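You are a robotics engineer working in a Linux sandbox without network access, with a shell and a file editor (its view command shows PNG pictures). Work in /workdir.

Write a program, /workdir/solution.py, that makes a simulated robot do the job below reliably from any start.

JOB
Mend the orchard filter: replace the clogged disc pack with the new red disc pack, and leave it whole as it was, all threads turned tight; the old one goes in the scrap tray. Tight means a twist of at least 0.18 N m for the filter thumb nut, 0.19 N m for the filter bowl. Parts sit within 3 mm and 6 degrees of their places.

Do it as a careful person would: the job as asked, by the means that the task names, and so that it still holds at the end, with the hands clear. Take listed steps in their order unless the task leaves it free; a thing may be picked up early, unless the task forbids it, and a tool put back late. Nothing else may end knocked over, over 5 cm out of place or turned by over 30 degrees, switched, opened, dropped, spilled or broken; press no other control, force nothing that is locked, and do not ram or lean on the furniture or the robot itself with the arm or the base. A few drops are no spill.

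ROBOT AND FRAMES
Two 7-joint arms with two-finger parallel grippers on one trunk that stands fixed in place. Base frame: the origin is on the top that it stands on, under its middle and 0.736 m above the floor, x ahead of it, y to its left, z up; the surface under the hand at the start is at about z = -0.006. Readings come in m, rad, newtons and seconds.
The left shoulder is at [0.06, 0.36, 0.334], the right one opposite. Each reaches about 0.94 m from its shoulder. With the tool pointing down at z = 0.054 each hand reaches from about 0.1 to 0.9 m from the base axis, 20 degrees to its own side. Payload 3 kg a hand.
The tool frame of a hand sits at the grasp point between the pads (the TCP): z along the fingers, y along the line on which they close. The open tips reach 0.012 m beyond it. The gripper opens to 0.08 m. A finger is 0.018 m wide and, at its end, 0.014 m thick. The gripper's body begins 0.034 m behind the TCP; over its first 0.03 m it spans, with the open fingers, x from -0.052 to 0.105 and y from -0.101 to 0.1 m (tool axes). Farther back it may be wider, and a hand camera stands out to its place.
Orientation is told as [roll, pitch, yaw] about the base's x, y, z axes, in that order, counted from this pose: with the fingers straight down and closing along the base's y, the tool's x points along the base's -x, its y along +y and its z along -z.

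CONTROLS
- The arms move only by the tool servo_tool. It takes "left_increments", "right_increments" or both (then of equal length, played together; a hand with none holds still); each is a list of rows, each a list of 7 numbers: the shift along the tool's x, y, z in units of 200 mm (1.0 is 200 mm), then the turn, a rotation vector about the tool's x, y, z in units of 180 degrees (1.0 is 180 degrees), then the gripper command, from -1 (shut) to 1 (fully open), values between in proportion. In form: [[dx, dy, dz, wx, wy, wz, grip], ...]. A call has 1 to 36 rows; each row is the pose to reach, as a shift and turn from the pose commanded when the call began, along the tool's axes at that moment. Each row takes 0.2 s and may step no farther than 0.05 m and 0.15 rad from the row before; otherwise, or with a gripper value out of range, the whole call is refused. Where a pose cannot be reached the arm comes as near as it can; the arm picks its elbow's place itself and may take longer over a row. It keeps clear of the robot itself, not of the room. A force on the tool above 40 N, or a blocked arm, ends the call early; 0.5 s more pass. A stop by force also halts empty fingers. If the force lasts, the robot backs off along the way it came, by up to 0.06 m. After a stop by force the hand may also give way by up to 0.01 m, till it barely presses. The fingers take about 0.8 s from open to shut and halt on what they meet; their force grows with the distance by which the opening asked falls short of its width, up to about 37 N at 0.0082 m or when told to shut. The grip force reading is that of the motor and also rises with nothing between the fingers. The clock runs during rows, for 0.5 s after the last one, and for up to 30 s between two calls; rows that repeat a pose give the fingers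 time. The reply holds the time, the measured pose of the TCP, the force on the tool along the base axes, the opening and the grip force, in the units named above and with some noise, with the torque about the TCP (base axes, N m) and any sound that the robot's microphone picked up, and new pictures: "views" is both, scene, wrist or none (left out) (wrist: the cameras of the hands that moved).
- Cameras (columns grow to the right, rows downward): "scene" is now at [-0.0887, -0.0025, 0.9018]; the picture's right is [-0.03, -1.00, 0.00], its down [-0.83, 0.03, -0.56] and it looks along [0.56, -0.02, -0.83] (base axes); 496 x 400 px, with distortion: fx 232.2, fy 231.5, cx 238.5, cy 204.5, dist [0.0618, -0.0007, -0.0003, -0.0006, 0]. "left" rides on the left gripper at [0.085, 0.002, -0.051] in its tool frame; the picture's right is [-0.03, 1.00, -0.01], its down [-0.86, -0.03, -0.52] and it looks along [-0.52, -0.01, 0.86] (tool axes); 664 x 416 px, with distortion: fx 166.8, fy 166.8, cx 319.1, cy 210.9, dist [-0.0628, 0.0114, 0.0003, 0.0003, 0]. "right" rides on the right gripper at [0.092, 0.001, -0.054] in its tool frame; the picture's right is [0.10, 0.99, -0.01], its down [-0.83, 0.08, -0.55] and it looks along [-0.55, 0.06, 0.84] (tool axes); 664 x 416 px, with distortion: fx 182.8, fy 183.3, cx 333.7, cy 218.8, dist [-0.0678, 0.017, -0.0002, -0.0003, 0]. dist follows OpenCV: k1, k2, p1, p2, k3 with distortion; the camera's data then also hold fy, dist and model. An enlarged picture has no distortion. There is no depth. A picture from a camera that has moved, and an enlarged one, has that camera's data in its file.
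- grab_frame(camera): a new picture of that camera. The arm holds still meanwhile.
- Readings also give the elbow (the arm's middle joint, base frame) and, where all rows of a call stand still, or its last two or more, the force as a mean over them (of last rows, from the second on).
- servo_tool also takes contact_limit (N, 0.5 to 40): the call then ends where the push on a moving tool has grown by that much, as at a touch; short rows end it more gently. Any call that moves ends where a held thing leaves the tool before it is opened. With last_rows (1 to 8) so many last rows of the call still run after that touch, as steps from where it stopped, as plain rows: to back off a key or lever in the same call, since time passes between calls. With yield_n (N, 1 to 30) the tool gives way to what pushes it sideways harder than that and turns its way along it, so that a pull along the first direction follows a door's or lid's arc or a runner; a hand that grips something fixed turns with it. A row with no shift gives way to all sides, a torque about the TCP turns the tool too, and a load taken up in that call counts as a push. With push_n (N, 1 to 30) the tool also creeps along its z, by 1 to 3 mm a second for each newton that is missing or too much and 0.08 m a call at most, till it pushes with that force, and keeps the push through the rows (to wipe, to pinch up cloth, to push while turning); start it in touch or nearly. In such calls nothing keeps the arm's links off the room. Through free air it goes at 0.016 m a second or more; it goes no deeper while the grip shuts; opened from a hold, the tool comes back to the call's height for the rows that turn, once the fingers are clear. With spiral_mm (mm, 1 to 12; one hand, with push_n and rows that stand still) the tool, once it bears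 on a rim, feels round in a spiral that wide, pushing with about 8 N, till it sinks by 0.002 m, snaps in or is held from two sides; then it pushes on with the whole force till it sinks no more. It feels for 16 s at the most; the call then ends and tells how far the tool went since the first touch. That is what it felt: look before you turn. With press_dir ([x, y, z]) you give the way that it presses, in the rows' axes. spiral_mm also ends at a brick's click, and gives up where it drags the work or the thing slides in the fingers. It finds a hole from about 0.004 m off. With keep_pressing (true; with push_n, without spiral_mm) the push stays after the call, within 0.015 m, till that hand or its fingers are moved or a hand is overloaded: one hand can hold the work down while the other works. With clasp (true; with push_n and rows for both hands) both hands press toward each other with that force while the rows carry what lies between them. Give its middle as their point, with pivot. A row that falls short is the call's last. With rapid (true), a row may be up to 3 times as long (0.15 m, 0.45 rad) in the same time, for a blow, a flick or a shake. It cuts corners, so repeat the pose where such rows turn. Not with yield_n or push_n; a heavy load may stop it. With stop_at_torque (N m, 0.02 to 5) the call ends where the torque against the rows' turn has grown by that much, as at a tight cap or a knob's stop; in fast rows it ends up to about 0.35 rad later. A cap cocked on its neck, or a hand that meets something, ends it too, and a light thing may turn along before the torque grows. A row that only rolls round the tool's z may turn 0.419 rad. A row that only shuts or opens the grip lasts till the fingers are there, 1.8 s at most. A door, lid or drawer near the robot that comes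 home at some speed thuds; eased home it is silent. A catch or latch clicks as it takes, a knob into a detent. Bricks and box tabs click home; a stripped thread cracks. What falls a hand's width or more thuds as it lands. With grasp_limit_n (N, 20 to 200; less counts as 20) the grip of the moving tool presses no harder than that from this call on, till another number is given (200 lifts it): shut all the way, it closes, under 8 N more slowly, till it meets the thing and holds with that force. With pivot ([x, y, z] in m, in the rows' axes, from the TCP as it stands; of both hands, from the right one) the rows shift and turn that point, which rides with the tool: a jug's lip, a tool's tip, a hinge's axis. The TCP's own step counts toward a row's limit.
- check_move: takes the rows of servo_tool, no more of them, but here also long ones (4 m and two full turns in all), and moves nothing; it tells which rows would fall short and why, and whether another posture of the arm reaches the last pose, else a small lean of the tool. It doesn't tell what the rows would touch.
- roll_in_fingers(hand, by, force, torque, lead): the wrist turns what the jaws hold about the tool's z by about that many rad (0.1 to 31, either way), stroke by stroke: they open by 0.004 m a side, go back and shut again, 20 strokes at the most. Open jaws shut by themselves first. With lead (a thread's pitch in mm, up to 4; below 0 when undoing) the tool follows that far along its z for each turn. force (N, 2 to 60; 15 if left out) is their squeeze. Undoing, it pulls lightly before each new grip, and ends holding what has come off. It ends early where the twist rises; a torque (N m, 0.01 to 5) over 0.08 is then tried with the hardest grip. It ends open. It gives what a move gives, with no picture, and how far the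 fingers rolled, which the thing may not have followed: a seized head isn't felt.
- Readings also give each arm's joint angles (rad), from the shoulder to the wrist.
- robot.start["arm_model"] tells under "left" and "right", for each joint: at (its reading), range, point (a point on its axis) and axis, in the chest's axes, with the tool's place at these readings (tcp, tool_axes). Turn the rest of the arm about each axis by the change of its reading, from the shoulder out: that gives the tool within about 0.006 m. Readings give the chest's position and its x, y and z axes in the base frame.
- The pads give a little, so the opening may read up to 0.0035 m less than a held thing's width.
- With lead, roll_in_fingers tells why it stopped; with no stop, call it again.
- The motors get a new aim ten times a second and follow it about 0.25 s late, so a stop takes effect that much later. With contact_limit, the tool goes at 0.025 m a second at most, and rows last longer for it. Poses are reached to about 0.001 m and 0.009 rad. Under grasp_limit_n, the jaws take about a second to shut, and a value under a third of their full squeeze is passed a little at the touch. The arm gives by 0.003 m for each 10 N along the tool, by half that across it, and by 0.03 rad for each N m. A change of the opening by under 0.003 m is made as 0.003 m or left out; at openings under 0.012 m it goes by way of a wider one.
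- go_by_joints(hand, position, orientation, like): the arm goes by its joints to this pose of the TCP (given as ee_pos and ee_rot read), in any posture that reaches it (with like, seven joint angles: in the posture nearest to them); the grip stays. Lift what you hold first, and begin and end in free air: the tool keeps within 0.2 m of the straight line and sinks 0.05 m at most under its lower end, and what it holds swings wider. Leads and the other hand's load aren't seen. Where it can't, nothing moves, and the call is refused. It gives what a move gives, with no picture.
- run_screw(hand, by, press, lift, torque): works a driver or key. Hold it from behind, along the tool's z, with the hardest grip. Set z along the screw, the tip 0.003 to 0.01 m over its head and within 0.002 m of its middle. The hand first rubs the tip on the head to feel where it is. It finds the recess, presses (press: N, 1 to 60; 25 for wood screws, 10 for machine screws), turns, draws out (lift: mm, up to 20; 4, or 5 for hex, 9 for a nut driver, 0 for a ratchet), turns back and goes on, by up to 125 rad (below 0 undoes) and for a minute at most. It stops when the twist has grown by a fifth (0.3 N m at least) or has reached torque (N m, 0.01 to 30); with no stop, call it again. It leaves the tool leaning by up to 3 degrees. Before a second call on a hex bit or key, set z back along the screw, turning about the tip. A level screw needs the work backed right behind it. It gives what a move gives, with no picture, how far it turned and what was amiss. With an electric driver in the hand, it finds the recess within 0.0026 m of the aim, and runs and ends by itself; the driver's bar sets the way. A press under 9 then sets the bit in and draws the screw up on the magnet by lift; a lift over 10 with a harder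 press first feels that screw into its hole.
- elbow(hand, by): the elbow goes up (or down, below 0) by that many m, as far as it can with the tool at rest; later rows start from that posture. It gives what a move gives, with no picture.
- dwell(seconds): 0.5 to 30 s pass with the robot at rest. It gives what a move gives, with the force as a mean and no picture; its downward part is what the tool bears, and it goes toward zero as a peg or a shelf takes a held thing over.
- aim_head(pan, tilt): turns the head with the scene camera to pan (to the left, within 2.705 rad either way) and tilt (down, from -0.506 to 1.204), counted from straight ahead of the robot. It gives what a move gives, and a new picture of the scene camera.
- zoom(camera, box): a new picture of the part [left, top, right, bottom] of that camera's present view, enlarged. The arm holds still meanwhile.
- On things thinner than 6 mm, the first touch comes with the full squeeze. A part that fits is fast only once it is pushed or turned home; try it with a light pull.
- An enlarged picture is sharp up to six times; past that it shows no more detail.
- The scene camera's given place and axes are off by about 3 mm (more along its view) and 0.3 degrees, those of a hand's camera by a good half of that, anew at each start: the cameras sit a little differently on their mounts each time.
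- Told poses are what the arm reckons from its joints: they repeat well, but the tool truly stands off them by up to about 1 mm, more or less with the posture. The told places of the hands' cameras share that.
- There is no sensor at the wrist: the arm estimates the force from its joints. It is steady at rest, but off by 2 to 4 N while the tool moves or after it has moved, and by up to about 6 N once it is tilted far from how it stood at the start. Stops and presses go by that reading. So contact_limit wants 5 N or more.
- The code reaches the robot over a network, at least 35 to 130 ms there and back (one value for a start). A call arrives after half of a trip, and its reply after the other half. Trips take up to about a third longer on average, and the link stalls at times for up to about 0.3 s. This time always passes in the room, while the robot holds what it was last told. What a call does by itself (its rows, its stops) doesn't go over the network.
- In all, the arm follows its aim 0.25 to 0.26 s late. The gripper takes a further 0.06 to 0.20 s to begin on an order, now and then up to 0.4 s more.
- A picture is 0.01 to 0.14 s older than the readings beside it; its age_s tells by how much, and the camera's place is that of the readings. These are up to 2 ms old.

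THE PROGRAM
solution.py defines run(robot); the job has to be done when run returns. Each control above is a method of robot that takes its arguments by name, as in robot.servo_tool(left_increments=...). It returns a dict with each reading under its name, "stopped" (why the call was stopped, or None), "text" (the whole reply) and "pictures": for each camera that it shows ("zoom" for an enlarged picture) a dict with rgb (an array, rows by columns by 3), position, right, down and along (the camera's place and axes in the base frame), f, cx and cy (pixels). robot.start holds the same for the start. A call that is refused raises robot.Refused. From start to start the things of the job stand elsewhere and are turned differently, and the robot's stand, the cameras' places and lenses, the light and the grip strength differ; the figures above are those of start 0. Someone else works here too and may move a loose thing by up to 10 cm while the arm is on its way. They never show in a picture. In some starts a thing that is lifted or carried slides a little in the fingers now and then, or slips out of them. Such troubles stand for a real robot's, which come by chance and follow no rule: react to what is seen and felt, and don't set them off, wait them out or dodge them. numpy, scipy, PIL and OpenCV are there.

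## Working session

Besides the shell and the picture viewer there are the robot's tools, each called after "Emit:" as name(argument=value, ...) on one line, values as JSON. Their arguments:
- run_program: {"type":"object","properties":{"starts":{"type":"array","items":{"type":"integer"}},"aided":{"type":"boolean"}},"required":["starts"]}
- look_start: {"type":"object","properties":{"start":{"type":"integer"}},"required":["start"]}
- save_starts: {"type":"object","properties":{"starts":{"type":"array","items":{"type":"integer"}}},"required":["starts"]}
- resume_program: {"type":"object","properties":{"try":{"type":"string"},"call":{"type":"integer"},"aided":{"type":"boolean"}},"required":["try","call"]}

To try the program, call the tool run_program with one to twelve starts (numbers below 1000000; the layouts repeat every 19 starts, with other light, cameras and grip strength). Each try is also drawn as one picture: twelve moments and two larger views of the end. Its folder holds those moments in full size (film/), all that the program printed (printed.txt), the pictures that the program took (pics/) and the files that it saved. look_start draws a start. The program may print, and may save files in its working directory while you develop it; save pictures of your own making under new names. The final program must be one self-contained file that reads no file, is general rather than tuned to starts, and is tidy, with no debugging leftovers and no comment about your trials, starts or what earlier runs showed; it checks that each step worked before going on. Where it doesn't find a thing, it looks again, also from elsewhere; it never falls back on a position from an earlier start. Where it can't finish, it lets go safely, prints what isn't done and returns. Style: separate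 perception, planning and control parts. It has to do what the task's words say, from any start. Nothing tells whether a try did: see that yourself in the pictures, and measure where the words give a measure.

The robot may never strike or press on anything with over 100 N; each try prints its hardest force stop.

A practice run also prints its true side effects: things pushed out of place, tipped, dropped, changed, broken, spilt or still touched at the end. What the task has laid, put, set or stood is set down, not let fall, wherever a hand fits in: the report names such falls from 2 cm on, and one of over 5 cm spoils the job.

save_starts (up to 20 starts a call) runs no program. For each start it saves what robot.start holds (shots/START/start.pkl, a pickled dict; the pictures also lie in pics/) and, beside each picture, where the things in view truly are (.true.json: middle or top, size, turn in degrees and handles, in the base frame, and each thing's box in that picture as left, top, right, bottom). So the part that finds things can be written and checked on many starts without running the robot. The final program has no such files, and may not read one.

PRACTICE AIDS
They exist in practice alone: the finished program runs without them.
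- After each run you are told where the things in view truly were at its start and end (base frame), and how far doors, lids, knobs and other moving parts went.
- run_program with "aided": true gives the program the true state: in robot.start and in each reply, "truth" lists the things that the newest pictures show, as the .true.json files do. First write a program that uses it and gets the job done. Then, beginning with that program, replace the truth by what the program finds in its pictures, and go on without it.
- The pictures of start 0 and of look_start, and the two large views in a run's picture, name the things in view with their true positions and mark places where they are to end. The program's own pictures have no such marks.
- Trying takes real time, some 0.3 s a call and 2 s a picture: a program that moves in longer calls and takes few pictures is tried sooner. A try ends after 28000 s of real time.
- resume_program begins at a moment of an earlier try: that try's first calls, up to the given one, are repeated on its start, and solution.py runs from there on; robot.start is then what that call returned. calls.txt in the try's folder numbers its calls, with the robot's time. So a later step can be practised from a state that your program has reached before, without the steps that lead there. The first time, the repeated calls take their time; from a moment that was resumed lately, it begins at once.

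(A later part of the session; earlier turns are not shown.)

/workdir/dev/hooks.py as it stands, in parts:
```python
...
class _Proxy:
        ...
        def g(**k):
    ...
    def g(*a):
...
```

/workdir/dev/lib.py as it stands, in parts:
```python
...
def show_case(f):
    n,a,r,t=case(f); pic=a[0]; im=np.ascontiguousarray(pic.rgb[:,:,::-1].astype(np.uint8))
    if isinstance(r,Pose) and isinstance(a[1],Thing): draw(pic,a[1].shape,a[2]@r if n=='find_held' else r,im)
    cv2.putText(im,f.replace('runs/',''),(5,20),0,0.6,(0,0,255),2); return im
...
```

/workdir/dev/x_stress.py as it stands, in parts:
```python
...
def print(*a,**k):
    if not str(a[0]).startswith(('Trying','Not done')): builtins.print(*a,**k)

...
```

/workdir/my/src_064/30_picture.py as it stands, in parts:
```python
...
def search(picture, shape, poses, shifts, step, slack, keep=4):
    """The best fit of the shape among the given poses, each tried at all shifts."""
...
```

```bash
cd /workdir && grep -v "PRED" runs/065_start5012/dev.log | cut -c1-200 | tail -90
```

```text
[168 424]    UNCLEAR yaw 180 tilt 86 gap -0.328 at 29/46 bend -14.07
[168 424]    UNCLEAR yaw 180 tilt 86 gap -0.328 at 29/46 bend -14.07
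[168 424]    UNCLEAR yaw 120 tilt 86 gap -0.715 at 34/38 bend -3.32
[168 424]    UNCLEAR yaw 120 tilt 86 gap -0.715 at 34/38 bend -3.32
[168 424]    UNCLEAR yaw 120 tilt 86 gap -0.507 at 20/38 bend -4.29
[168 424]    UNCLEAR yaw 120 tilt 86 gap -0.507 at 20/38 bend -4.29
[168 424] TROUBLE the arm has no room to get there
[168 424] finish
[168 424] park bowl
[168 424]    UNCLEAR yaw 150 tilt 86 gap -0.659 at 21/42 bend -4.72
[168 424]    UNCLEAR yaw 150 tilt 86 gap -0.659 at 21/42 bend -4.72
[168 424]    UNCLEAR yaw 150 tilt 86 gap -0.299 at 22/42 bend 0.39
[168 424]    UNCLEAR yaw 150 tilt 86 gap -0.299 at 22/42 bend 0.39
[168 424]    UNCLEAR yaw 150 tilt 86 gap -0.256 at 21/42 bend 0.94
[168 424]    UNCLEAR yaw 150 tilt 86 gap -0.256 at 21/42 bend 0.94
[168 424]    UNCLEAR yaw 150 tilt 86 gap -0.190 at 18/42 bend 0.28
[168 424]    UNCLEAR yaw 150 tilt 86 gap -0.190 at 18/42 bend 0.28
[168 424]    UNCLEAR yaw 150 tilt 86 gap -0.235 at 18/42 bend 0.94
[168 424]    UNCLEAR yaw 150 tilt 86 gap -0.235 at 18/42 bend 0.94
[168 424]    UNCLEAR yaw 150 tilt 86 gap -0.680 at 21/42 bend -5.72
[168 424]    UNCLEAR yaw 150 tilt 86 gap -0.680 at 21/42 bend -5.72
[168 424]    UNCLEAR yaw 120 tilt 86 gap -0.334 at 28/38 bend -3.02
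[168 424]    UNCLEAR yaw 120 tilt 86 gap -0.334 at 28/38 bend -3.02
[168 424]    UNCLEAR yaw 120 tilt 86 gap -0.258 at 25/38 bend 0.93
[168 424]    UNCLEAR yaw 120 tilt 86 gap -0.258 at 25/38 bend 0.93
[168 424]    UNCLEAR yaw 120 tilt 86 gap -0.372 at 23/38 bend -0.12
[168 424]    UNCLEAR yaw 120 tilt 86 gap -0.372 at 23/38 bend -0.12
[168 424]    UNCLEAR yaw 150 tilt 86 gap -0.595 at 33/42 bend 0.73
[168 424]    UNCLEAR yaw 150 tilt 86 gap -0.595 at 33/42 bend 0.73
[168 424]    UNCLEAR yaw 150 tilt 86 gap -0.248 at 23/42 bend -6.57
[168 424]    UNCLEAR yaw 150 tilt 86 gap -0.248 at 23/42 bend -6.57
[168 424]    UNCLEAR yaw 120 tilt 86 gap -0.234 at 17/38 bend -0.26
[168 424]    UNCLEAR yaw 120 tilt 86 gap -0.234 at 17/38 bend -0.26
[168 424]    UNCLEAR yaw 120 tilt 86 gap -0.564 at 18/38 bend -5.34
[168 424]    UNCLEAR yaw 120 tilt 86 gap -0.564 at 18/38 bend -5.34
[168 424]    UNCLEAR yaw 150 tilt 86 gap -0.559 at 18/42 bend -16.98
[168 424]    UNCLEAR yaw 150 tilt 86 gap -0.559 at 18/42 bend -16.98
[168 424]    UNCLEAR yaw 120 tilt 86 gap -0.286 at 27/38 bend -0.88
[168 424]    UNCLEAR yaw 120 tilt 86 gap -0.286 at 27/38 bend -0.88
[168 424]    UNCLEAR yaw 150 tilt 86 gap -0.341 at 29/42 bend -15.11
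[168 424]    UNCLEAR yaw 150 tilt 86 gap -0.341 at 29/42 bend -15.11
[168 424]    UNCLEAR yaw 150 tilt 86 gap -0.242 at 41/42 bend 0.94
[168 424]    UNCLEAR yaw 150 tilt 86 gap -0.244 at 36/42 bend 0.94
[168 424]    UNCLEAR yaw 120 tilt 86 gap -0.529 at 24/38 bend -23.27
[168 424]    UNCLEAR yaw 120 tilt 86 gap -0.529 at 24/38 bend -23.27
[168 424]    UNCLEAR yaw 180 tilt 86 gap -0.294 at 24/47 bend 0.01
[168 424]    UNCLEAR yaw 180 tilt 86 gap -0.294 at 24/46 bend 0.01
[168 424]    UNCLEAR yaw 150 tilt 86 gap -0.320 at 38/42 bend -28.30
[168 424]    UNCLEAR yaw 150 tilt 86 gap -0.320 at 38/42 bend -28.30
[168 424]    UNCLEAR yaw 120 tilt 86 gap -0.238 at 37/38 bend 0.93
[168 424]    UNCLEAR yaw 120 tilt 86 gap -0.238 at 37/38 bend 0.93
[168 424]    UNCLEAR yaw 120 tilt 86 gap -0.277 at 23/38 bend 0.92
[168 424]    UNCLEAR yaw 120 tilt 86 gap -0.277 at 23/38 bend 0.92
[168 424]    UNCLEAR yaw 120 tilt 86 gap -0.394 at 26/38 bend -2.82
[168 424]    UNCLEAR yaw 120 tilt 86 gap -0.394 at 26/38 bend -2.82
[168 424]    UNCLEAR yaw 150 tilt 86 gap -0.249 at 22/43 bend 0.11
[168 424]    UNCLEAR yaw 150 tilt 86 gap -0.249 at 22/42 bend 0.13
[168 424]    UNCLEAR yaw 120 tilt 86 gap -0.471 at 23/38 bend -7.38
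[168 424]    UNCLEAR yaw 120 tilt 86 gap -0.471 at 23/38 bend -7.38
[168 424]    UNCLEAR yaw 120 tilt 86 gap -0.324 at 17/38 bend -0.03
[168 424]    UNCLEAR yaw 120 tilt 86 gap -0.324 at 17/38 bend -0.03
[168 424]    UNCLEAR yaw 120 tilt 86 gap -0.658 at 32/38 bend 0.94
[168 424]    UNCLEAR yaw 120 tilt 86 gap -0.658 at 32/38 bend 0.94
[168 424]    UNCLEAR yaw 120 tilt 86 gap -0.719 at 23/38 bend -0.77
[168 424]    UNCLEAR yaw 120 tilt 86 gap -0.719 at 23/38 bend -0.77
[168 424]    UNCLEAR yaw 120 tilt 86 gap -0.257 at 37/38 bend 0.92
[168 424]    UNCLEAR yaw 120 tilt 86 gap -0.257 at 37/38 bend 0.92
[168 424]    UNCLEAR yaw 150 tilt 86 gap -0.292 at 20/42 bend 0.95
[168 424]    UNCLEAR yaw 150 tilt 86 gap -0.292 at 20/42 bend 0.95
[168 424]    UNCLEAR yaw 120 tilt 86 gap -0.224 at 37/38 bend 0.92
[168 424]    UNCLEAR yaw 120 tilt 86 gap -0.224 at 37/38 bend 0.92
[168 424]    UNCLEAR yaw 180 tilt 86 gap -0.228 at 45/46 bend 0.65
[168 424]    UNCLEAR yaw 180 tilt 86 gap -0.227 at 45/46 bend 0.65
[168 424]    UNCLEAR yaw 180 tilt 86 gap -0.304 at 40/46 bend 0.39
[168 424]    UNCLEAR yaw 180 tilt 86 gap -0.306 at 39/46 bend 0.39
[168 424]    UNCLEAR yaw 150 tilt 86 gap -0.206 at 22/42 bend 0.95
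[168 424]    UNCLEAR yaw 150 tilt 86 gap -0.206 at 22/42 bend 0.95
[168 424]    UNCLEAR yaw 180 tilt 86 gap -0.404 at 23/47 bend -33.17
[168 424]    UNCLEAR yaw 180 tilt 86 gap -0.404 at 23/46 bend -33.17
[168 424]    UNCLEAR yaw 150 tilt 86 gap -0.383 at 20/42 bend -7.10
[168 424]    UNCLEAR yaw 150 tilt 86 gap -0.383 at 20/42 bend -7.10
[168 424]    UNCLEAR yaw 150 tilt 86 gap -0.696 at 27/42 bend 0.95
[168 424]    UNCLEAR yaw 150 tilt 86 gap -0.696 at 27/42 bend 0.95
[168 424]    UNCLEAR yaw 180 tilt 86 gap -0.328 at 29/46 bend -14.07
[168 424]    UNCLEAR yaw 180 tilt 86 gap -0.328 at 29/46 bend -14.07
[168 424]    UNCLEAR yaw 120 tilt 86 gap -0.715 at 34/38 bend -3.32
[168 424]    UNCLEAR yaw 120 tilt 86 gap -0.715 at 34/38 bend -3.32
[168 424]    UNCLEAR yaw 120 tilt 86 gap -0.507 at 20/38 bend -4.29
[168 424]    UNCLEAR yaw 120 tilt 86 gap -0.507 at 20/38 bend -4.29
[168 424] TROUBLE the arm has no room to get there
```

```bash
cd /workdir && grep -v "PRED\|UNCLEAR\|check:" runs/065_start5012/dev.log | cut -c1-200 | awk -F'[][ ]' '$2>=125' | head -50; ls runs/065_start5012 runs/065_start5012/film | head -80
```

```text
[126 304] park bowl
[129 311] DROPPED bowl [ 747. -102.   71.] head [406.  83.  -4.]
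[129 311] TROUBLE dev drop
[131 313] remove bowl
[131 313] pick_up bowl
[134 316]    at [ 706. -101.  226.] yaw 150 tilt 30 gaps [165. 165. 149. 131.] q [ 0.5  0.3  0.1  2.  -0.8  0.7 -1.5]
[136 317]    find_loose bowl [0.24, 0.34] NONE 10.0s
[138 329]    at [ 706. -101.  256.] yaw 150 tilt 30 gaps [183. 183. 183. 164.] q [ 0.4  0.4  0.1  1.8 -0.7  0.7 -1.7]
[142 336]    at [696. -40. 226.] yaw 165 tilt 30 gaps [207. 161. 161. 161.] q [ 0.5  0.3  0.1  2.  -0.8  0.6 -1.6]
[144 337]    find_loose bowl [0.18, 0.9] off [ 0.5  0.7 27.4] lean 89.1 ERR [-0.3  0.3 -0.4] lean 89.1/91 9.9s
[147 357]    at [745. -46.  24.] yaw -87 tilt -5 gaps [ 3.  1.  1. -0.] q [ 0.7  1.  -0.3  1.2  0.3  1.   1.9]
[149 358]    find_loose bowl [0.23, 0.81] off [-0.2 -0.3 30.3] lean 89.3 ERR [-0.3  0.   0.6] lean 89.3/91 10.6s
[158 379]    find_held bowl [0.59, 0.62] hold [-6.3 -0.1  0.8] tilt 86.1 (was [-6.1  0.3  0.6] 85.9) ERR [-0.9 -0.6  0.7] lean 89.2/91 0.6s
[158 379] park bowl
[158 379] TROUBLE the arm has no room to get there
[158 379] remove bowl
[160 389]    find_held bowl [0.61, 0.62] hold [-6.3 -0.   0.8] tilt 86.0 (was [-6.3 -0.1  0.8] 86.1) ERR [-1.  -0.6  0.7] lean 89.3/91 0.6s
[160 389] park bowl
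[160 389] TROUBLE the arm has no room to get there
[160 389] remove bowl
[162 398]    find_held bowl [0.59, 0.62] hold [-6.4 -0.   0.8] tilt 86.1 (was [-6.3 -0.   0.8] 86.0) ERR [-0.9 -0.6  0.7] lean 89.2/90 0.6s
[162 398] park bowl
[162 398] TROUBLE the arm has no room to get there
[162 398] remove bowl
[164 407]    find_held bowl [0.6, 0.6] hold [-6.4 -0.   0.8] tilt 86.0 (was [-6.4 -0.   0.8] 86.1) ERR [-0.9 -0.6  0.7] lean 89.3/90 0.6s
[164 407] park bowl
[164 407] TROUBLE the arm has no room to get there
[164 407] remove bowl
[166 416]    find_held bowl [0.61, 0.61] hold [-6.3 -0.1  0.8] tilt 86.0 (was [-6.4 -0.   0.8] 86.0) ERR [-1.1 -0.6  0.6] lean 89.4/90 0.5s
[166 416] park bowl
[166 416] TROUBLE the arm has no room to get there
[166 416] remove bowl
[168 424]    find_held bowl [0.6, 0.62] hold [-6.4 -0.   0.8] tilt 86.0 (was [-6.3 -0.1  0.8] 86.0) ERR [-0.9 -0.6  0.6] lean 89.3/90 0.6s
[168 424] park bowl
[168 424] TROUBLE the arm has no room to get there
[168 424] finish
[168 424] park bowl
[168 424] TROUBLE the arm has no room to get there
[168 424] finish
[168 424] park bowl
[168 424] TROUBLE the arm has no room to get there
[168 424] finish
[168 424] park bowl
[168 424] TROUBLE the arm has no room to get there
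[168 424] finish
[168 424] park bowl
[168 424] TROUBLE the arm has no room to get there
[168 424] finish
[168 424] park bowl
[168 424] TROUBLE the arm has no room to get there
runs/065_start5012:
b059.pkl
b062.pkl
b064.pkl
b094.pkl
b097.pkl
b099.pkl
b126.pkl
b129.pkl
b131.pkl
b158.pkl
b160.pkl
b162.pkl
b164.pkl
b166.pkl
b168.pkl
calls.txt
dev.log
f007_overview.pkl
f011_find_pads.pkl
f016_find_upright.pkl
f020_overview.pkl
f026_find_upright.pkl
f059_find_held.pkl
f069_find_loose.pkl
f073_overview.pkl
f077_overview.pkl
f082_find_loose.pkl
f086_find_loose.pkl
f094_find_held.pkl
f104_find_loose.pkl
f108_overview.pkl
f112_find_loose.pkl
f117_find_loose.pkl
f136_find_loose.pkl
f140_overview.pkl
f144_find_loose.pkl
f149_find_loose.pkl
f158_find_held.pkl
f160_find_held.pkl
f162_find_held.pkl
f164_find_held.pkl
f166_find_held.pkl
f168_find_held.pkl
film
film.png
pics
printed.txt
solution.py

runs/065_start5012/film:
00_0s.png
01_16s.png
02_43s.png
03_62s.png
04_83s.png
05_100s.png
06_126s.png
07_181s.png
08_233s.png
09_294s.png
10_369s.png
11_424s.png
```

```bash
cd /workdir && grep -v "PRED\|UNCLEAR\|check:" runs/065_start5048/dev.log | cut -c1-200 | awk -F'[][ ]' '$2>=780' | head -70
```

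```text
[787 1135]     mean twist -0.019 gf 0
[798 1144]     mean twist 0.250 gf 34
[803 1150]    at [411. -14. 156.] yaw 125 tilt 0 gaps [126. 126. 112. 104.] q [ 0.4  0.   0.4  2.4 -0.   0.7 -1.4]
[805 1151]    find_upright thumb nut [0.88] off [-0.1  0.2 -4.4] lean 0.0 ERR [-0.3 -0.4 -0.1] lean 0.0/0 0.1s
[805 1151] install bowl
[805 1151] pick_up bowl
[808 1156]    at [ 675. -197.  229.] yaw 120 tilt 30 gaps [165. 153. 130. 130.] q [ 0.4  0.3  0.2  1.9 -0.7  1.  -1.1]
[810 1156]    find_loose bowl [0.8, 0.67] off [ -3.8   3.6 126.7] lean 0.0 ERR [-0.3 -1.6 -1.6] lean 0.0/0 11.2s
[812 1173]    at [ 697. -237.  132.] yaw 5 tilt 0 gaps [30. 30. 30. 30.] q [ 0.2  0.5 -0.   1.8  0.   0.9  0.1]
[814 1173]    find_loose bowl [0.8, 0.57] off [ -1.    0.8 130.9] lean 0.0 ERR [-1.3 -0.8 -0.7] lean 0.0/0 11.4s
[824 1195]    find_held bowl [0.86, 0.86] hold [-1.  -0.   4.8] tilt 0.1 (was [-0.5 -0.8  4.9] 0.2) ERR [-0.4 -0.4 -1.2] lean 0.3/0 0.7s
[824 1195] put_on bowl
[826 1200]     servo_tool heard: thud z 313.8 F [-1.5 -1.  -0.7] Tz -0.05 w 0.043
[827 1201] DROPPED bowl [446.  22. 322.] head [411. -14.  -3.]
[827 1201] TROUBLE dev drop
[828 1202] install bowl
[831 1205]    at [411. -14. 189.] yaw 55 tilt 0 gaps [95. 95. 86. 86.] q [ 0.4 -0.1  0.3  2.3  0.1  1.  -0.2]
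[833 1206]    find_upright bowl [0.52] off [-3.2 -9.2 -8.9] lean 0.0 ERR [-101.4 -114.8   91.4] lean 0.0/91 0.1s
[833 1206] screw_on bowl
[836 1208]    at [411. -14. 189.] yaw 55 tilt 0 gaps [159. 159. 139. 131.] q [ 0.4 -0.1  0.3  2.3  0.1  1.  -0.2]
[838 1209]    find_upright bowl [0.55] off [-3.2 -9.3 -8.9] lean 0.0 ERR [-101.5 -115.    91.4] lean 0.0/91 0.1s
[846 1221] TROUBLE the fingers missed the bowl
[848 1223] install bowl
[848 1223] screw_on bowl
[851 1226]    at [408. -23. 189.] yaw 35 tilt 0 gaps [159. 140. 140. 132.] q [ 0.4 -0.2  0.4  2.3  0.1  1.   0.1]
[853 1227]    find_upright bowl [0.57] off [ -7.8   4.  -13. ] lean 0.0 ERR [-109.3 -111.    87.3] lean 0.0/91 0.1s
[861 1239] TROUBLE the fingers missed the bowl
[863 1241] install bowl
[863 1241] screw_on bowl
[866 1244]    at [400. -19. 189.] yaw 35 tilt 0 gaps [146. 141. 132. 132.] q [ 0.4 -0.2  0.4  2.3  0.1  1.   0.1]
[868 1244]    find_upright bowl [0.61] off [-7.9 -7.9  0.4] lean 0.0 ERR [-117.2 -118.9  100.7] lean 0.0/91 0.1s
[876 1256] TROUBLE the fingers missed the bowl
[878 1258] install bowl
[878 1258] screw_on bowl
[881 1261]    at [392. -27. 189.] yaw 30 tilt 0 gaps [142. 133. 133. 119.] q [ 0.4 -0.2  0.4  2.4  0.1  1.   0.2]
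[883 1262]    find_upright bowl [0.57] off [-2.5 -0.4  0.3] lean 0.0 ERR [-119.7 -119.2  100.6] lean 0.0/91 0.1s
[888 1271] TROUBLE the fingers missed the bowl
[890 1273] install bowl
[890 1273] screw_on bowl
[893 1276]    at [389. -27. 189.] yaw 30 tilt 0 gaps [142. 134. 134. 120.] q [ 0.4 -0.2  0.4  2.4  0.1  1.   0.2]
[895 1277]    find_upright bowl [0.58] off [-1.1  0.   0.9] lean 0.0 ERR [-120.8 -119.2  101.2] lean 0.0/91 0.1s
[903 1288] TROUBLE the fingers missed the bowl
[905 1290] install bowl
[905 1290] screw_on bowl
[908 1293]    at [388. -27. 189.] yaw 30 tilt 0 gaps [142. 134. 134. 120.] q [ 0.4 -0.2  0.4  2.4  0.1  1.   0.2]
[910 1294]    find_upright bowl [0.57] off [0.6 0.1 0.1] lean 0.0 ERR [-120.2 -119.1  100.4] lean 0.0/91 0.1s
[915 1303] TROUBLE the fingers missed the bowl
[917 1305] install bowl
[917 1305] screw_on bowl
[920 1309]    at [389. -27. 189.] yaw 70 tilt 0 gaps [142. 134. 134. 120.] q [ 0.5 -0.2  0.3  2.4  0.1  1.  -0.5]
[922 1310]    find_upright bowl [0.59] off [  9.3 -10.2   0. ] lean 0.0 ERR [-110.9 -129.3  100.3] lean 0.0/91 0.1s
[928 1320] TROUBLE the fingers missed the bowl
[930 1322] install bowl
[930 1322] screw_on bowl
[933 1326]    at [398. -37. 189.] yaw 30 tilt 0 gaps [142. 134. 134. 125.] q [ 0.4 -0.2  0.4  2.4  0.1  1.   0.2]
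[935 1327]    find_upright bowl [0.57] off [-7.2  8.  -0.2] lean 0.0 ERR [-118.1 -121.3  100.1] lean 0.0/91 0.1s
[943 1338] TROUBLE the fingers missed the bowl
[945 1340] finish
[948 1347]    at [ 400. -600.  420.] yaw 0 tilt 0 gaps [171. 171. 171. 171.] q [-0.1 -0.5 -0.5  2.3 -0.2  1.3 -0.4]
```

```bash
cd /workdir && grep -v "PRED\|UNCLEAR\|check:" runs/065_start5045/dev.log | cut -c1-160 | grep -A45 "DROPPED thumb" | tail -60; ls runs/065_start5045/film
```

```text
[108 203] DROPPED thumb nut [ 549. -148.  141.] head [ 455. -113.   -3.]
[108 203] TROUBLE dev drop
[110 206] remove thumb nut
[110 206] pick_up thumb nut
[114 214]    at [ 624. -185.  105.] yaw -30 tilt 30 gaps [117. 117. 117. 117.] q [ 0.4  0.8 -0.3  1.5  0.5  1.4  0.4]
[116 215]    find_loose thumb nut [0.24, 0.49] NONE 1.6s
[119 223]    at [ 556. -117.  257.] yaw 120 tilt 30 gaps [212. 203. 203. 203.] q [ 0.6  0.1 -0.   2.1 -0.6  1.  -1.1]
[124 231]    at [ 593. -159.  105.] yaw -15 tilt 30 gaps [117. 117. 117. 117.] q [ 0.5  0.8 -0.3  1.5  0.4  1.4  0.3]
[126 232]    find_loose thumb nut [0.35, 0.94] off [ 0.8 -1.  13. ] lean 89.8 ERR [ 0.2 -0.2 -0.2] lean 89.8/90 1.6s
[129 242]    at [ 551. -150.   14.] yaw 153 tilt -28 gaps [2. 2. 2. 2.] q [ 0.1  0.6  0.2  2.   0.3  1.  -2.6]
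[131 242]    find_loose thumb nut [0.39, 0.53] NONE 1.7s
[133 248]    at [545.  59. 105.] yaw 135 tilt 30 gaps [87. 81. 70. 70.] q [ 0.9  0.6 -0.1  1.8 -0.6  0.9 -1. ]
[135 249]    find_loose thumb nut [0.0, 0.04] NONE 1.6s
[137 254]    at [ 585. -223.  105.] yaw 30 tilt 30 gaps [117. 117. 117.  82.] q [ 0.6  0.7 -0.3  1.6  0.1  1.4 -0.3]
[139 255]    find_loose thumb nut [0.25, 0.67] NONE 1.5s
[142 263]    at [ 400. -600.  420.] yaw 0 tilt 0 gaps [184. 171. 171. 171.] q [ 0.2 -0.6 -0.7  2.3 -0.4  1.4 -0.3]
[146 278]    at [432. 281. 105.] yaw -30 tilt 30 gaps [87. 87. 75. 57.] q [0.7 1.  0.3 1.2 0.3 1.1 1.2]
[148 279]    find_loose thumb nut [0.09, 0.17] NONE 1.6s
[148 279]    NEAR gap 0.002
[151 283]    at [513. 194. 105.] yaw -45 tilt 30 gaps [87. 87. 87. 87.] q [0.6 0.8 0.2 1.5 0.4 1.  1.2]
[153 284]    find_loose thumb nut [0.22, 0.53] NONE 1.6s
[156 292]    at [ 191. -324.  327.] yaw 15 tilt 30 gaps [83. 73. 62. 62.] q [ 0.3 -0.8 -0.   2.8 -0.   1.7  0. ]
[158 293]    find_loose thumb nut [0.14, 0.4] NONE 1.6s
[160 299]    at [565. -15. 260.] yaw 135 tilt 30 gaps [225. 225. 215. 215.] q [ 0.6  0.3  0.2  1.9 -0.7  1.  -1.2]
[165 308]    at [ 594. -161.  105.] yaw -15 tilt 30 gaps [117. 117. 117. 117.] q [ 0.4  0.7 -0.1  1.5  0.3  1.4  0.3]
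[167 309]    find_loose thumb nut [0.37, 0.98] off [-0.7  0.6 12.5] lean 89.7 ERR [ 0.1 -0.2 -0.7] lean 89.7/90 1.6s
[170 318]    at [ 551. -150.   14.] yaw 153 tilt -28 gaps [3. 3. 3. 3.] q [ 0.   0.6  0.3  2.   0.2  0.9 -2.5]
[172 319]    find_loose thumb nut [0.42, 0.53] NONE 1.7s
[174 326]    at [451. -31. 109.] yaw 90 tilt 30 gaps [85. 74. 74. 74.] q [ 0.6  0.5  0.3  1.9 -0.5  1.2 -0.4]
[176 326]    find_loose thumb nut [0.26, 0.54] NONE 1.6s
[178 332]    at [ 550. -250.  260.] yaw 90 tilt 30 gaps [225. 225. 225. 223.] q [ 0.2  0.1  0.1  2.2 -0.5  1.2 -0.9]
[182 339]    at [ 593. -158.  105.] yaw -15 tilt 30 gaps [117. 117. 117. 117.] q [ 0.3  0.7 -0.   1.6  0.3  1.3  0.4]
[184 340]    find_loose thumb nut [0.33, 0.94] off [ 0.3 -2.  12.6] lean 89.8 ERR [ 0.   0.1 -0.6] lean 89.8/90 1.5s
[187 349]    at [ 551. -150.   13.] yaw 153 tilt -24 gaps [11. 11. 10. 10.] q [-0.1  0.6  0.4  2.   0.1  0.9 -2.4]
[189 350]    find_loose thumb nut [0.45, 0.58] NONE 1.7s
[192 360]    at [ 442. -208.  105.] yaw -75 tilt 30 gaps [92. 81. 70. 70.] q [-0.1  0.1  0.2  2.6  0.9  0.7  0.7]
[194 361]    find_loose thumb nut [0.39, 0.72] NONE 1.4s
[196 367]    at [ 583. -229.  105.] yaw 30 tilt 30 gaps [117. 117. 117.  82.] q [ 0.1  0.7  0.2  1.6 -0.2  1.4 -0.1]
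[198 368]    find_loose thumb nut [0.26, 0.69] NONE 1.4s
[200 373]    at [337.  -2. 260.] yaw 105 tilt 30 gaps [126. 101.  66.  36.] q [ 0.5  0.   0.6  2.2 -0.4  1.3 -0.6]
[204 378]    at [411. 157. 121.] yaw 135 tilt 30 gaps [77. 62. 30. 12.] q [ 0.7  0.7  0.6  1.7 -0.9  1.3 -0.7]
[206 379]    find_loose thumb nut [0.29, 0.65] NONE 1.5s
[209 388]    at [ 485. -209.  105.] yaw -45 tilt 30 gaps [109.  99.  92.  81.] q [0.  0.3 0.1 2.3 0.5 0.9 0.6]
[211 389]    find_loose thumb nut [0.35, 0.62] NONE 1.4s
[214 398]    at [496.   7. 105.] yaw 120 tilt 30 gaps [87. 81. 70. 70.] q [ 0.5  0.6  0.5  1.9 -0.9  1.1 -0.6]
[216 399]    find_loose thumb nut [0.25, 0.66] NONE 1.4s
00_0s.png
01_35s.png
02_58s.png
03_96s.png
04_122s.png
05_177s.png
06_224s.png
07_316s.png
08_399s.png
09_558s.png
10_654s.png
11_759s.png
```

```bash
cd /workdir && cat src/35_find.py && cat dev/mont.py && cat > dev/t57.py <<'E'
exec(open('/workdir/dev/lib.py').read())
fs=['runs/065_start5048/f833_find_upright.pkl','runs/065_start5048/f868_find_upright.pkl','runs/065_start5045/f126_find_loose.pkl','runs/065_start5045/f131_find_loose.pkl']
ims=[cv2.resize(show_case(f),(560,420)) for f in fs]
cv2.imwrite('my/t57.png',np.vstack([np.hstack(ims[:2]),np.hstack(ims[2:])]))
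E
python3 dev/t57.py
```

```text
CELL = 0.005
GRID = np.dstack(np.meshgrid(np.arange(0, 0.95, CELL), np.arange(-0.7, 0.5, CELL), 0,
                             indexing="ij"))
IN_FRONT = GRID[..., 0] > 0.14      # of the robot's own body
TABLE_AREA = rectangle(0.83, 1.02) + [0.465, -0.09, 0]
TALLEST = 0.28      # of the things on the table that are no part of the job


def cells_of(points):
    """The rows and the columns of the grid under the points."""
    cells = np.rint((points[..., :2] - GRID[0, 0, :2]) / CELL).astype(int)
    return tuple(np.moveaxis(np.clip(cells, 0, np.array(GRID.shape[:2]) - 1), -1, 0))


def filled(size, corners):
    """A mask of the convex hull of the corners, which are given as column and row."""
    mask, corners = np.zeros(size, np.uint8), np.rint(corners).astype(np.int32).reshape(-1, 2)
    if len(corners):
        cv2.fillConvexPoly(mask, cv2.convexHull(corners), 1)
    return mask > 0


def depth_in(mask):
    """For each cell of the grid, how far it lies inside the mask."""
    return ndimage.distance_transform_edt(mask) * CELL


def candidates(picture, thing, stances, spots, slack):
    """For each patch of the spots, the pose that fits best and how well it follows edges."""
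    patches = np.round(spots / 0.06) * 0.06
    for patch in np.unique(patches, axis=0):
        pose = search(picture, thing.shape, [pose.shifted(patch) for pose in stances],
                      spots[apart(patches, patch) == 0] - patch, CELL, slack, keep=1).pose
        yield pose, picture.agreement(thing.shape, pose, np.zeros((1, 3)), 0)[0]


class Overview:
    """What one picture of the whole table tells."""

    def __init__(self, picture, table):
        self.picture = picture
        self.ground = GRID + table * UP
        self.bare_pixels = self._bare_pixels()
        self.explained = self.bare_pixels.copy()
        self.bare = self._on_grid(self.bare_pixels)
        self.on_table = depth_in(filled(self.bare.shape, np.argwhere(self.bare)[:, ::-1])) > 0.015

    def _bare_pixels(self):
        """The wide, even patches that have the hue which prevails in front of the robot.

        Glare has no hue to go by, and never counts.
        """
        tone = np.log(self.picture.smooth + 5)
        hue = tone - tone.mean(axis=2, keepdims=True)
        slope = np.linalg.norm(np.gradient(tone, axis=(0, 1)), axis=(0, 3))
        front = filled(slope.shape, self.picture.project(rectangle(0.3, 0.8) + 0.45 * X))
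        calm = (slope < 0.03) & (front if front.mean() > 0.05 else True)
        off = np.linalg.norm(hue - np.median(hue[calm], axis=0), axis=2)
        off[cv2.blur(self.picture.rgb, (3, 3)).min(axis=2) > 248] = 1
        even = ndimage.binary_opening(((slope < 0.04) & (off < 0.05))
                                      | ((slope < 0.1) & (off < 0.035)))
        labels, count = ndimage.label(even)
        patches = np.arange(1, count + 1)
        good = ((ndimage.sum(even, labels, patches) > 150)
                & (np.array(ndimage.median(off, labels, patches)) < 0.033))
        return ndimage.binary_dilation(np.isin(labels, patches[good]))

    def _shown_in(self, mask, points):
        pixels = self.picture.project(points)
        return (sample(mask.astype(np.float32), pixels) > 0.5) & self.picture.contains(pixels)

    def _on_grid(self, mask, height=0.0):
        return self._shown_in(mask, self.ground + height * UP)

    def _unexplained(self):
        return self.on_table & ~self._on_grid(self.explained)

    def explain(self, thing, pose):
        """Marks the pixels that a known thing accounts for."""
        for corners in thing.bulk:
            widened = around(pose @ corners.reshape(-1, 1, 3), 0.012)
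            self.explained |= filled(self.explained.shape, self.picture.project(widened))

    def find_flat(self, thing, last=None):
        """The pose of a wide, four-cornered thing, or None.

        It is told by its outline, its colour and the bare table all round it, and is believed more
        readily where it was last seen. The tray is outlined by hue alone, as its shadow is as bold.
        """
        length, width, height = thing.bulk[0][1, 0] * [2, 2, 1]
        face = rim(rectangle(0.75 * length, 0.75 * width) + height * UP, UP).points[None]
        border = rim(rectangle(length + 0.06, width + 0.06) + 0.01 * UP, UP).points[None]
        alike = ndimage.uniform_filter(self.picture.likeness(thing, self.ground + height * UP), 19)
        spots = self.ground[(depth_in(self._unexplained()) > 0.32 * width) & (alike > 0.35)]
        stances = [Pose(R=turn(angle * UP)) for angle in np.arange(0, 180, 5) * DEGREE]
        picture = self.picture.greenness(self.bare_pixels) if thing is TRAY else self.picture
        best, least = None, 0.3
        for pose, edges in candidates(picture, thing, stances, spots, (0.01, 0.01, 0, 0, 0, 0.1)):
            inside, outside = (self._shown_in(self.bare_pixels, pose @ line).mean()
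                               for line in (face, border))
            colour = np.median(self.picture.likeness(thing, pose @ face))
            trust = 1.5 if last and apart(pose.p, last.p) < 0.015 else 1.0
            score = trust * edges * colour * max(0, outside - inside)
            if score > least:
                best, least = pose, score
        return best

    def sightings(self, part, count):
        """The poses in which a loose part most likely stands or lies.

        It is told by its outline and its colour, and by that colour's ending with it.
        """
        scored, slack = [], (0.005, 0.005, 0.005, 0.1, 0.1, 0)
        leans = (90, 72, 54) if part is BOWL else (90,)
        for stances in ([resting(part, 0)], *(leaning(part, 0, [lean]) for lean in leans)):
            height = stances[0].p[2]
            alike = self.picture.likeness(part, self.ground + height * UP)
            alike = ndimage.uniform_filter(alike * ~self._on_grid(self.bare_pixels, height), 5)
            spots = self.ground[(alike > 0.35) & self.on_table & IN_FRONT]
            for pose, edges in candidates(self.picture, part, stances, spots, slack):
                score = edges * colour_match(self.picture, part, pose)
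                beside = alike[cells_of(pose.p + polygon(part.width, 12))].mean()
                if score > 0.4:
                    scored.append((score - 0.3 * beside, pose))
        poses = []
        for _, pose in sorted(scored, key=lambda entry: -entry[0]):
            if all(apart(pose.p, other.p) > 0.03 for other in poses):
                poses.append(pose)
        return poses[:count]

    def clutter(self):
        """For each cell, the greatest height that an unknown thing there can have."""
        explained = ndimage.binary_closing(self.explained, iterations=3) | self.explained
        heights = np.zeros(self.bare.shape)
        for height in np.arange(0, TALLEST, CELL):
            heights[~self._on_grid(explained, height)] = height + CELL
        return heights * (self.on_table & ~self._on_grid(explained))


def spins(part, pose):
    """The pose in as many turns about its axis as the part's flats call for."""
    count = 4 if part.sides < 20 else 1
    return [pose @ Pose(R=turn(2 * math.pi * k / count / part.sides * UP)) for k in range(count)]


def leaning(part, spot, leans):
    """Poses in which the part rests on the spot, leaning all ways round by these degrees."""
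    girth = 2 * math.pi * math.hypot(part.foot, part.width / 2)
    return [resting(part, spot, turn(way)) for lean in np.radians(leans)
            for way in polygon(lean, max(8, round(girth * math.sin(lean) / 0.008)))]


def colour_match(picture, part, pose):
    return picture.likeness(part, pose @ part.core[None]).mean()


def find_upright(picture, part, guess, reach):
    """The pose of a part that stands upright within reach of the guess, or None."""
    step = reach / 6
    shape = [KNOB] if part is BOWL else part.shape[:2]
    fit = search(picture, shape, spins(part, Pose(guess)), lattice([reach] * 3, step), step,
                 (0.01, 0.01, 0.01, 0, 0, 0.3), keep=6)
    return fit.pose if fit.support > 0.5 and colour_match(picture, part, fit.pose) > 0.3 else None


def find_loose(picture, part, spot):
    """The pose of a part that stands, leans or lies near that spot, or None.

    The nut on its side looks like any dark corner, so its outline has to be the clearer.
    """
    shifts = lattice((0.021, 0.021, 0.012), 0.003) + 0.006 * UP
    upright = search(picture, part.shape, spins(part, resting(part, spot)), shifts, 0.003,
                     (0.01, 0.01, 0.01, 0, 0, 0.3), keep=6)
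    other = search(picture, part.shape, leaning(part, spot, [12, 30, 45, 60, 75, 90]), shifts,
                   0.003, (0.01, 0.01, 0.01, 0.3, 0.3, 0.3), keep=10)
    fit = other if other.support > upright.support + 0.05 else upright
    least = 0.73 if part is NUT and fit.pose.lean > 50 * DEGREE else 0.6
    return fit.pose if fit.support > least and colour_match(picture, part, fit.pose) > 0.5 else None


def find_held(picture, part, tool, hold):
    """The pose of a held part in the tool's frame, or None. It may have slid from its hold."""
    def fit_within(reach, degrees):
        swings = math.atan2(hold.axis[0], hold.axis[2]) + np.radians(degrees)
        poses = [pose for swing in swings
                 for pose in spins(part, tool @ Pose(hold.p * [1, 0, 1], turn(swing * Y)))]
        return search(picture, part.shape, poses, lattice((reach, 0, reach), 0.001) @ tool.R.T,
                      0.001, (0.005, 0.0005, 0.005, 0.003, 0.1, 0.1), keep=6)

    kept, slid = fit_within(0.002, [0]), fit_within(0.014, range(-24, 25, 4))
    fit = slid if slid.support > kept.support + 0.08 else kept
    return tool.inverse() @ fit.pose if fit.support > 0.45 else None


def find_spindle(picture, guess):
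    """The pose of the bare spindle near the guess, or None."""
    fit = search(picture, SPINDLE.shape, [guess], lattice((0.01, 0.01, 0), 0.0005), 0.0005,
                 (0.005, 0.005, 0, 0, 0, 0))
    return fit.pose if fit.support > 0.55 else None


def find_pads(picture, tool):
    """The pose at which the hand camera sees the open pads, in the tool's frame, or None."""
    fit = search(picture, PADS, [tool], lattice([0.005] * 3, 0.001), 0.001,
                 [0.003] * 3 + [0.004] * 3)
    return tool.inverse() @ fit.pose if fit.support > 0.8 else None


def read_packs(picture, head):
    """The disc packs on the spindle, from the lowest up, by the colours of their near sides."""
    facing = bearing(picture.pose.p - head.p)
    side = np.array([heading(facing + a) for a in np.linspace(-0.6, 0.6, 9)]) * RED.width / 2
    points = head.p + side + (STACK_SEAT + RED.foot * np.array([1, 3, 5]))[:, None, None] * UP
    alike = {pack: picture.likeness(pack, points).mean(axis=1) for pack in (CLOGGED, YELLOW, BLUE)}
    return max(itertools.permutations(alike),
               key=lambda order: sum(alike[pack][level] for level, pack in enumerate(order)))


import sys,cv2,numpy as np
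def mont(out,files,cols=3,w=None):
    ims=[cv2.imread(f) if isinstance(f,str) else f for f in files]
    if w: ims=[cv2.resize(i,(w,int(i.shape[0]*w/i.shape[1])),interpolation=cv2.INTER_AREA) for i in ims]
    H=max(i.shape[0] for i in ims);W=max(i.shape[1] for i in ims)
    rows=(len(ims)+cols-1)//cols
    M=np.zeros((rows*H,cols*W,3),np.uint8)
    for k,i in enumerate(ims):
        M[k//cols*H:k//cols*H+i.shape[0],k%cols*W:k%cols*W+i.shape[1]]=i
        if isinstance(files[k],str): cv2.putText(M,files[k].replace('runs/','').replace('pics/','').replace('.png',''),(k%cols*W+3,k//cols*H+12),0,0.42,(0,255,255),1)
    cv2.imwrite(out,M)
if __name__=='__main__':
    mont(sys.argv[1],sys.argv[4:],int(sys.argv[2]),int(sys.argv[3]))
```

View /workdir/my/t57.png

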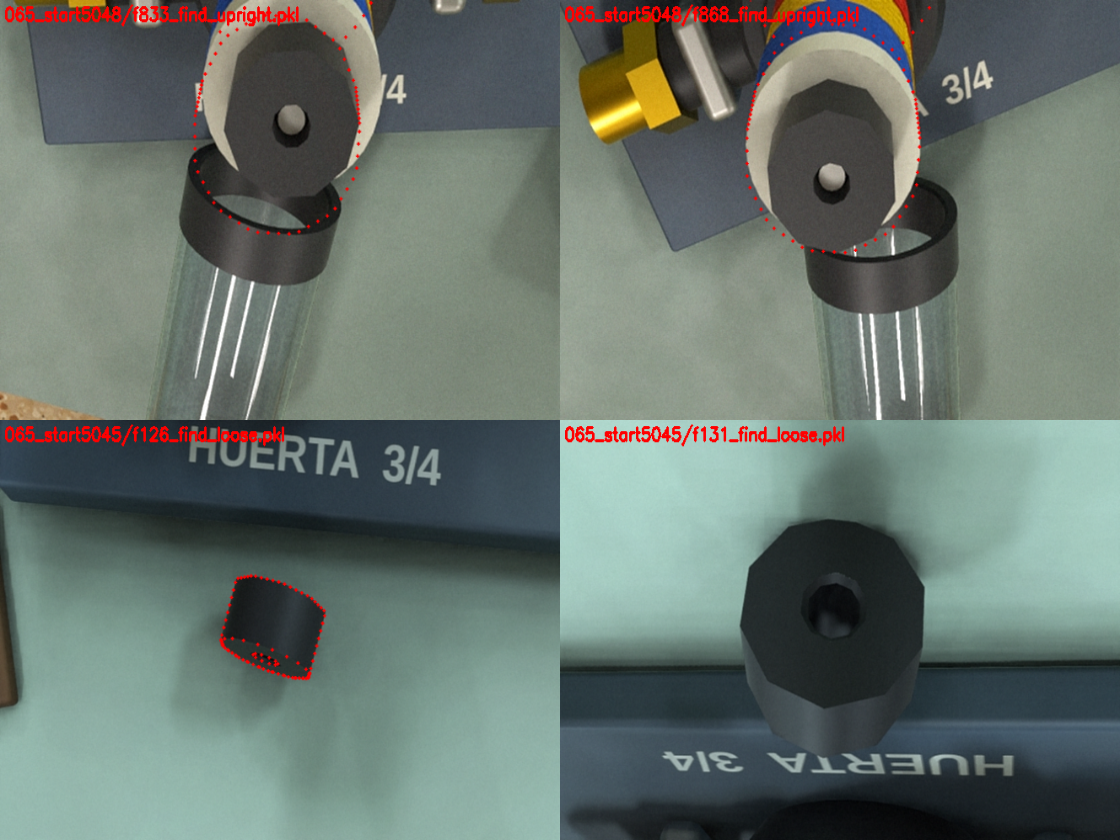

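```bash
cd /workdir && cat > dev/t58.py <<'E'
import re,glob,numpy as np,collections
R=collections.defaultdict(list)
for f in sorted(glob.glob('runs/0[3-6]*/dev.log')):
    for l in open(f):
        m=re.search(r'\[(\d+) \d+\]\s+find_upright (.*?) \[([\d.]+)\] (.*)',l)
        if m:
            e=re.search(r'ERR \[(.*?)\]',l)
            err=np.linalg.norm(np.array(e.group(1).split(),float)) if e else None
            R[m.group(2)].append((float(m.group(3)),err,'NONE' in l,f.split('/')[1],m.group(1)))
for k,v in R.items():
    good=sorted((s,r,n) for s,e,no,r,n in v if e is not None and e<6)
    bad=sorted(((s,round(e),r,n) for s,e,no,r,n in v if e is not None and e>=6),reverse=True)
    none=sorted(((s,r,n) for s,e,no,r,n in v if no),reverse=True)
    print(k,len(good),'good lowest',good[:8],'pct',np.percentile([g[0] for g in good],[1,5,50]))
    print('   bad',bad[:4]); print('   none',none[:4])
E
python3 dev/t58.py; sed -n '/^def search/,$p' src/30_picture.py
```

```text
bowl 320 good lowest [(0.78, '053_start5097', '16'), (0.81, '044_start223', '24'), (0.84, '042_start203', '662'), (0.84, '044_start223', '515'), (0.85, '036_start107', '591'), (0.85, '043_start210', '16'), (0.85, '044_start225', '553'), (0.85, '053_start5001', '16')] pct [0.8419 0.87   0.96  ]
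   bad [(0.61, 195, '065_start5048', '868'), (0.59, 198, '065_start5048', '922'), (0.58, 198, '065_start5048', '895'), (0.57, 197, '065_start5048', '935')]
   none [(0.46, '065_start5014', '120'), (0.37, '065_start5006', '164'), (0.35, '053_start2005', '317'), (0.35, '053_start2005', '184')]
thumb nut 298 good lowest [(0.84, '065_start5048', '116'), (0.85, '039_start1002', '498'), (0.87, '043_start218', '499'), (0.88, '065_start5048', '805'), (0.89, '032_start60', '478'), (0.89, '042_start201', '555'), (0.89, '043_start216', '485'), (0.9, '035_start23', '520')] pct [0.8797 0.92   0.98  ]
   bad []
   none [(0.34, '065_start5045', '304'), (0.34, '042_start202', '937'), (0.34, '042_start202', '829'), (0.34, '042_start202', '1045')]
collar 228 good lowest [(0.71, '053_start5092', '109'), (0.77, '036_start105', '368'), (0.79, '036_start105', '112'), (0.8, '053_start5094', '360'), (0.81, '044_start224', '117'), (0.83, '053_start5042', '123'), (0.87, '043_start218', '117'), (0.87, '043_start218', '347')] pct [0.7927 0.9135 0.97  ]
   bad []
   none [(0.75, '042_start200', '385')]
blue disc pack 223 good lowest [(0.89, '035_start23', '346'), (0.89, '039_start1002', '352'), (0.9, '036_start108', '316'), (0.9, '036_start109', '329'), (0.9, '044_start223', '343'), (0.91, '032_start42', '201'), (0.91, '032_start49', '295'), (0.91, '035_start23', '326')] pct [0.9  0.91 0.94]
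   bad []
   none [(0.46, '065_start5009', '500'), (0.41, '065_start5009', '583'), (0.38, '042_start204', '412'), (0.36, '042_start204', '553')]
yellow disc pack 222 good lowest [(0.93, '035_start54', '299'), (0.93, '036_start109', '293'), (0.94, '032_start42', '362'), (0.94, '032_start54', '329'), (0.94, '035_start35', '397'), (0.94, '039_start1002', '315'), (0.94, '043_start212', '291'), (0.94, '044_start223', '308')] pct [0.94   0.9405 0.98  ]
   bad []
   none [(0.98, '041_start1005', '8'), (0.97, '039_start1005', '580'), (0.96, '039_start1005', '349'), (0.96, '039_start1005', '268')]
clogged disc pack 78 good lowest [(0.9, '032_start44', '175'), (0.9, '036_start107', '169'), (0.91, '036_start105', '175'), (0.91, '036_start106', '179'), (0.91, '043_start212', '177'), (0.91, '053_start5000', '179'), (0.92, '053_start5084', '177'), (0.92, '065_start5009', '255')] pct [0.9  0.91 0.95]
   bad []
   none []
red disc pack 147 good lowest [(0.89, '065_start5048', '611'), (0.91, '039_start1002', '276'), (0.92, '032_start44', '237'), (0.92, '035_start25', '256'), (0.92, '036_start100', '217'), (0.93, '032_start49', '249'), (0.93, '032_start60', '267'), (0.93, '036_start109', '225')] pct [0.9146 0.93   0.96  ]
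   bad []
   none [(0.8, '065_start5033', '522')]
def search(picture, shape, poses, shifts, step, slack, keep=4):
    """The best fit of the shape among the given poses, each tried at all shifts."""
    ranked = []
    for pose in poses:
        scores = picture.agreement(shape, pose, shifts, step)
        for _ in range(math.ceil(keep / len(poses))):
            best = np.argmax(scores)
            ranked.append((scores[best], pose.shifted(shifts[best])))
            scores[np.linalg.norm(shifts - shifts[best], axis=1) < 2.5 * step] = -np.inf
    ranked.sort(key=lambda entry: -entry[0])
    fits = [refine(picture, shape, pose, slack, 1.5 * step) for _, pose in ranked[:keep]]
    return max(fits, key=lambda fit: fit.support)
```

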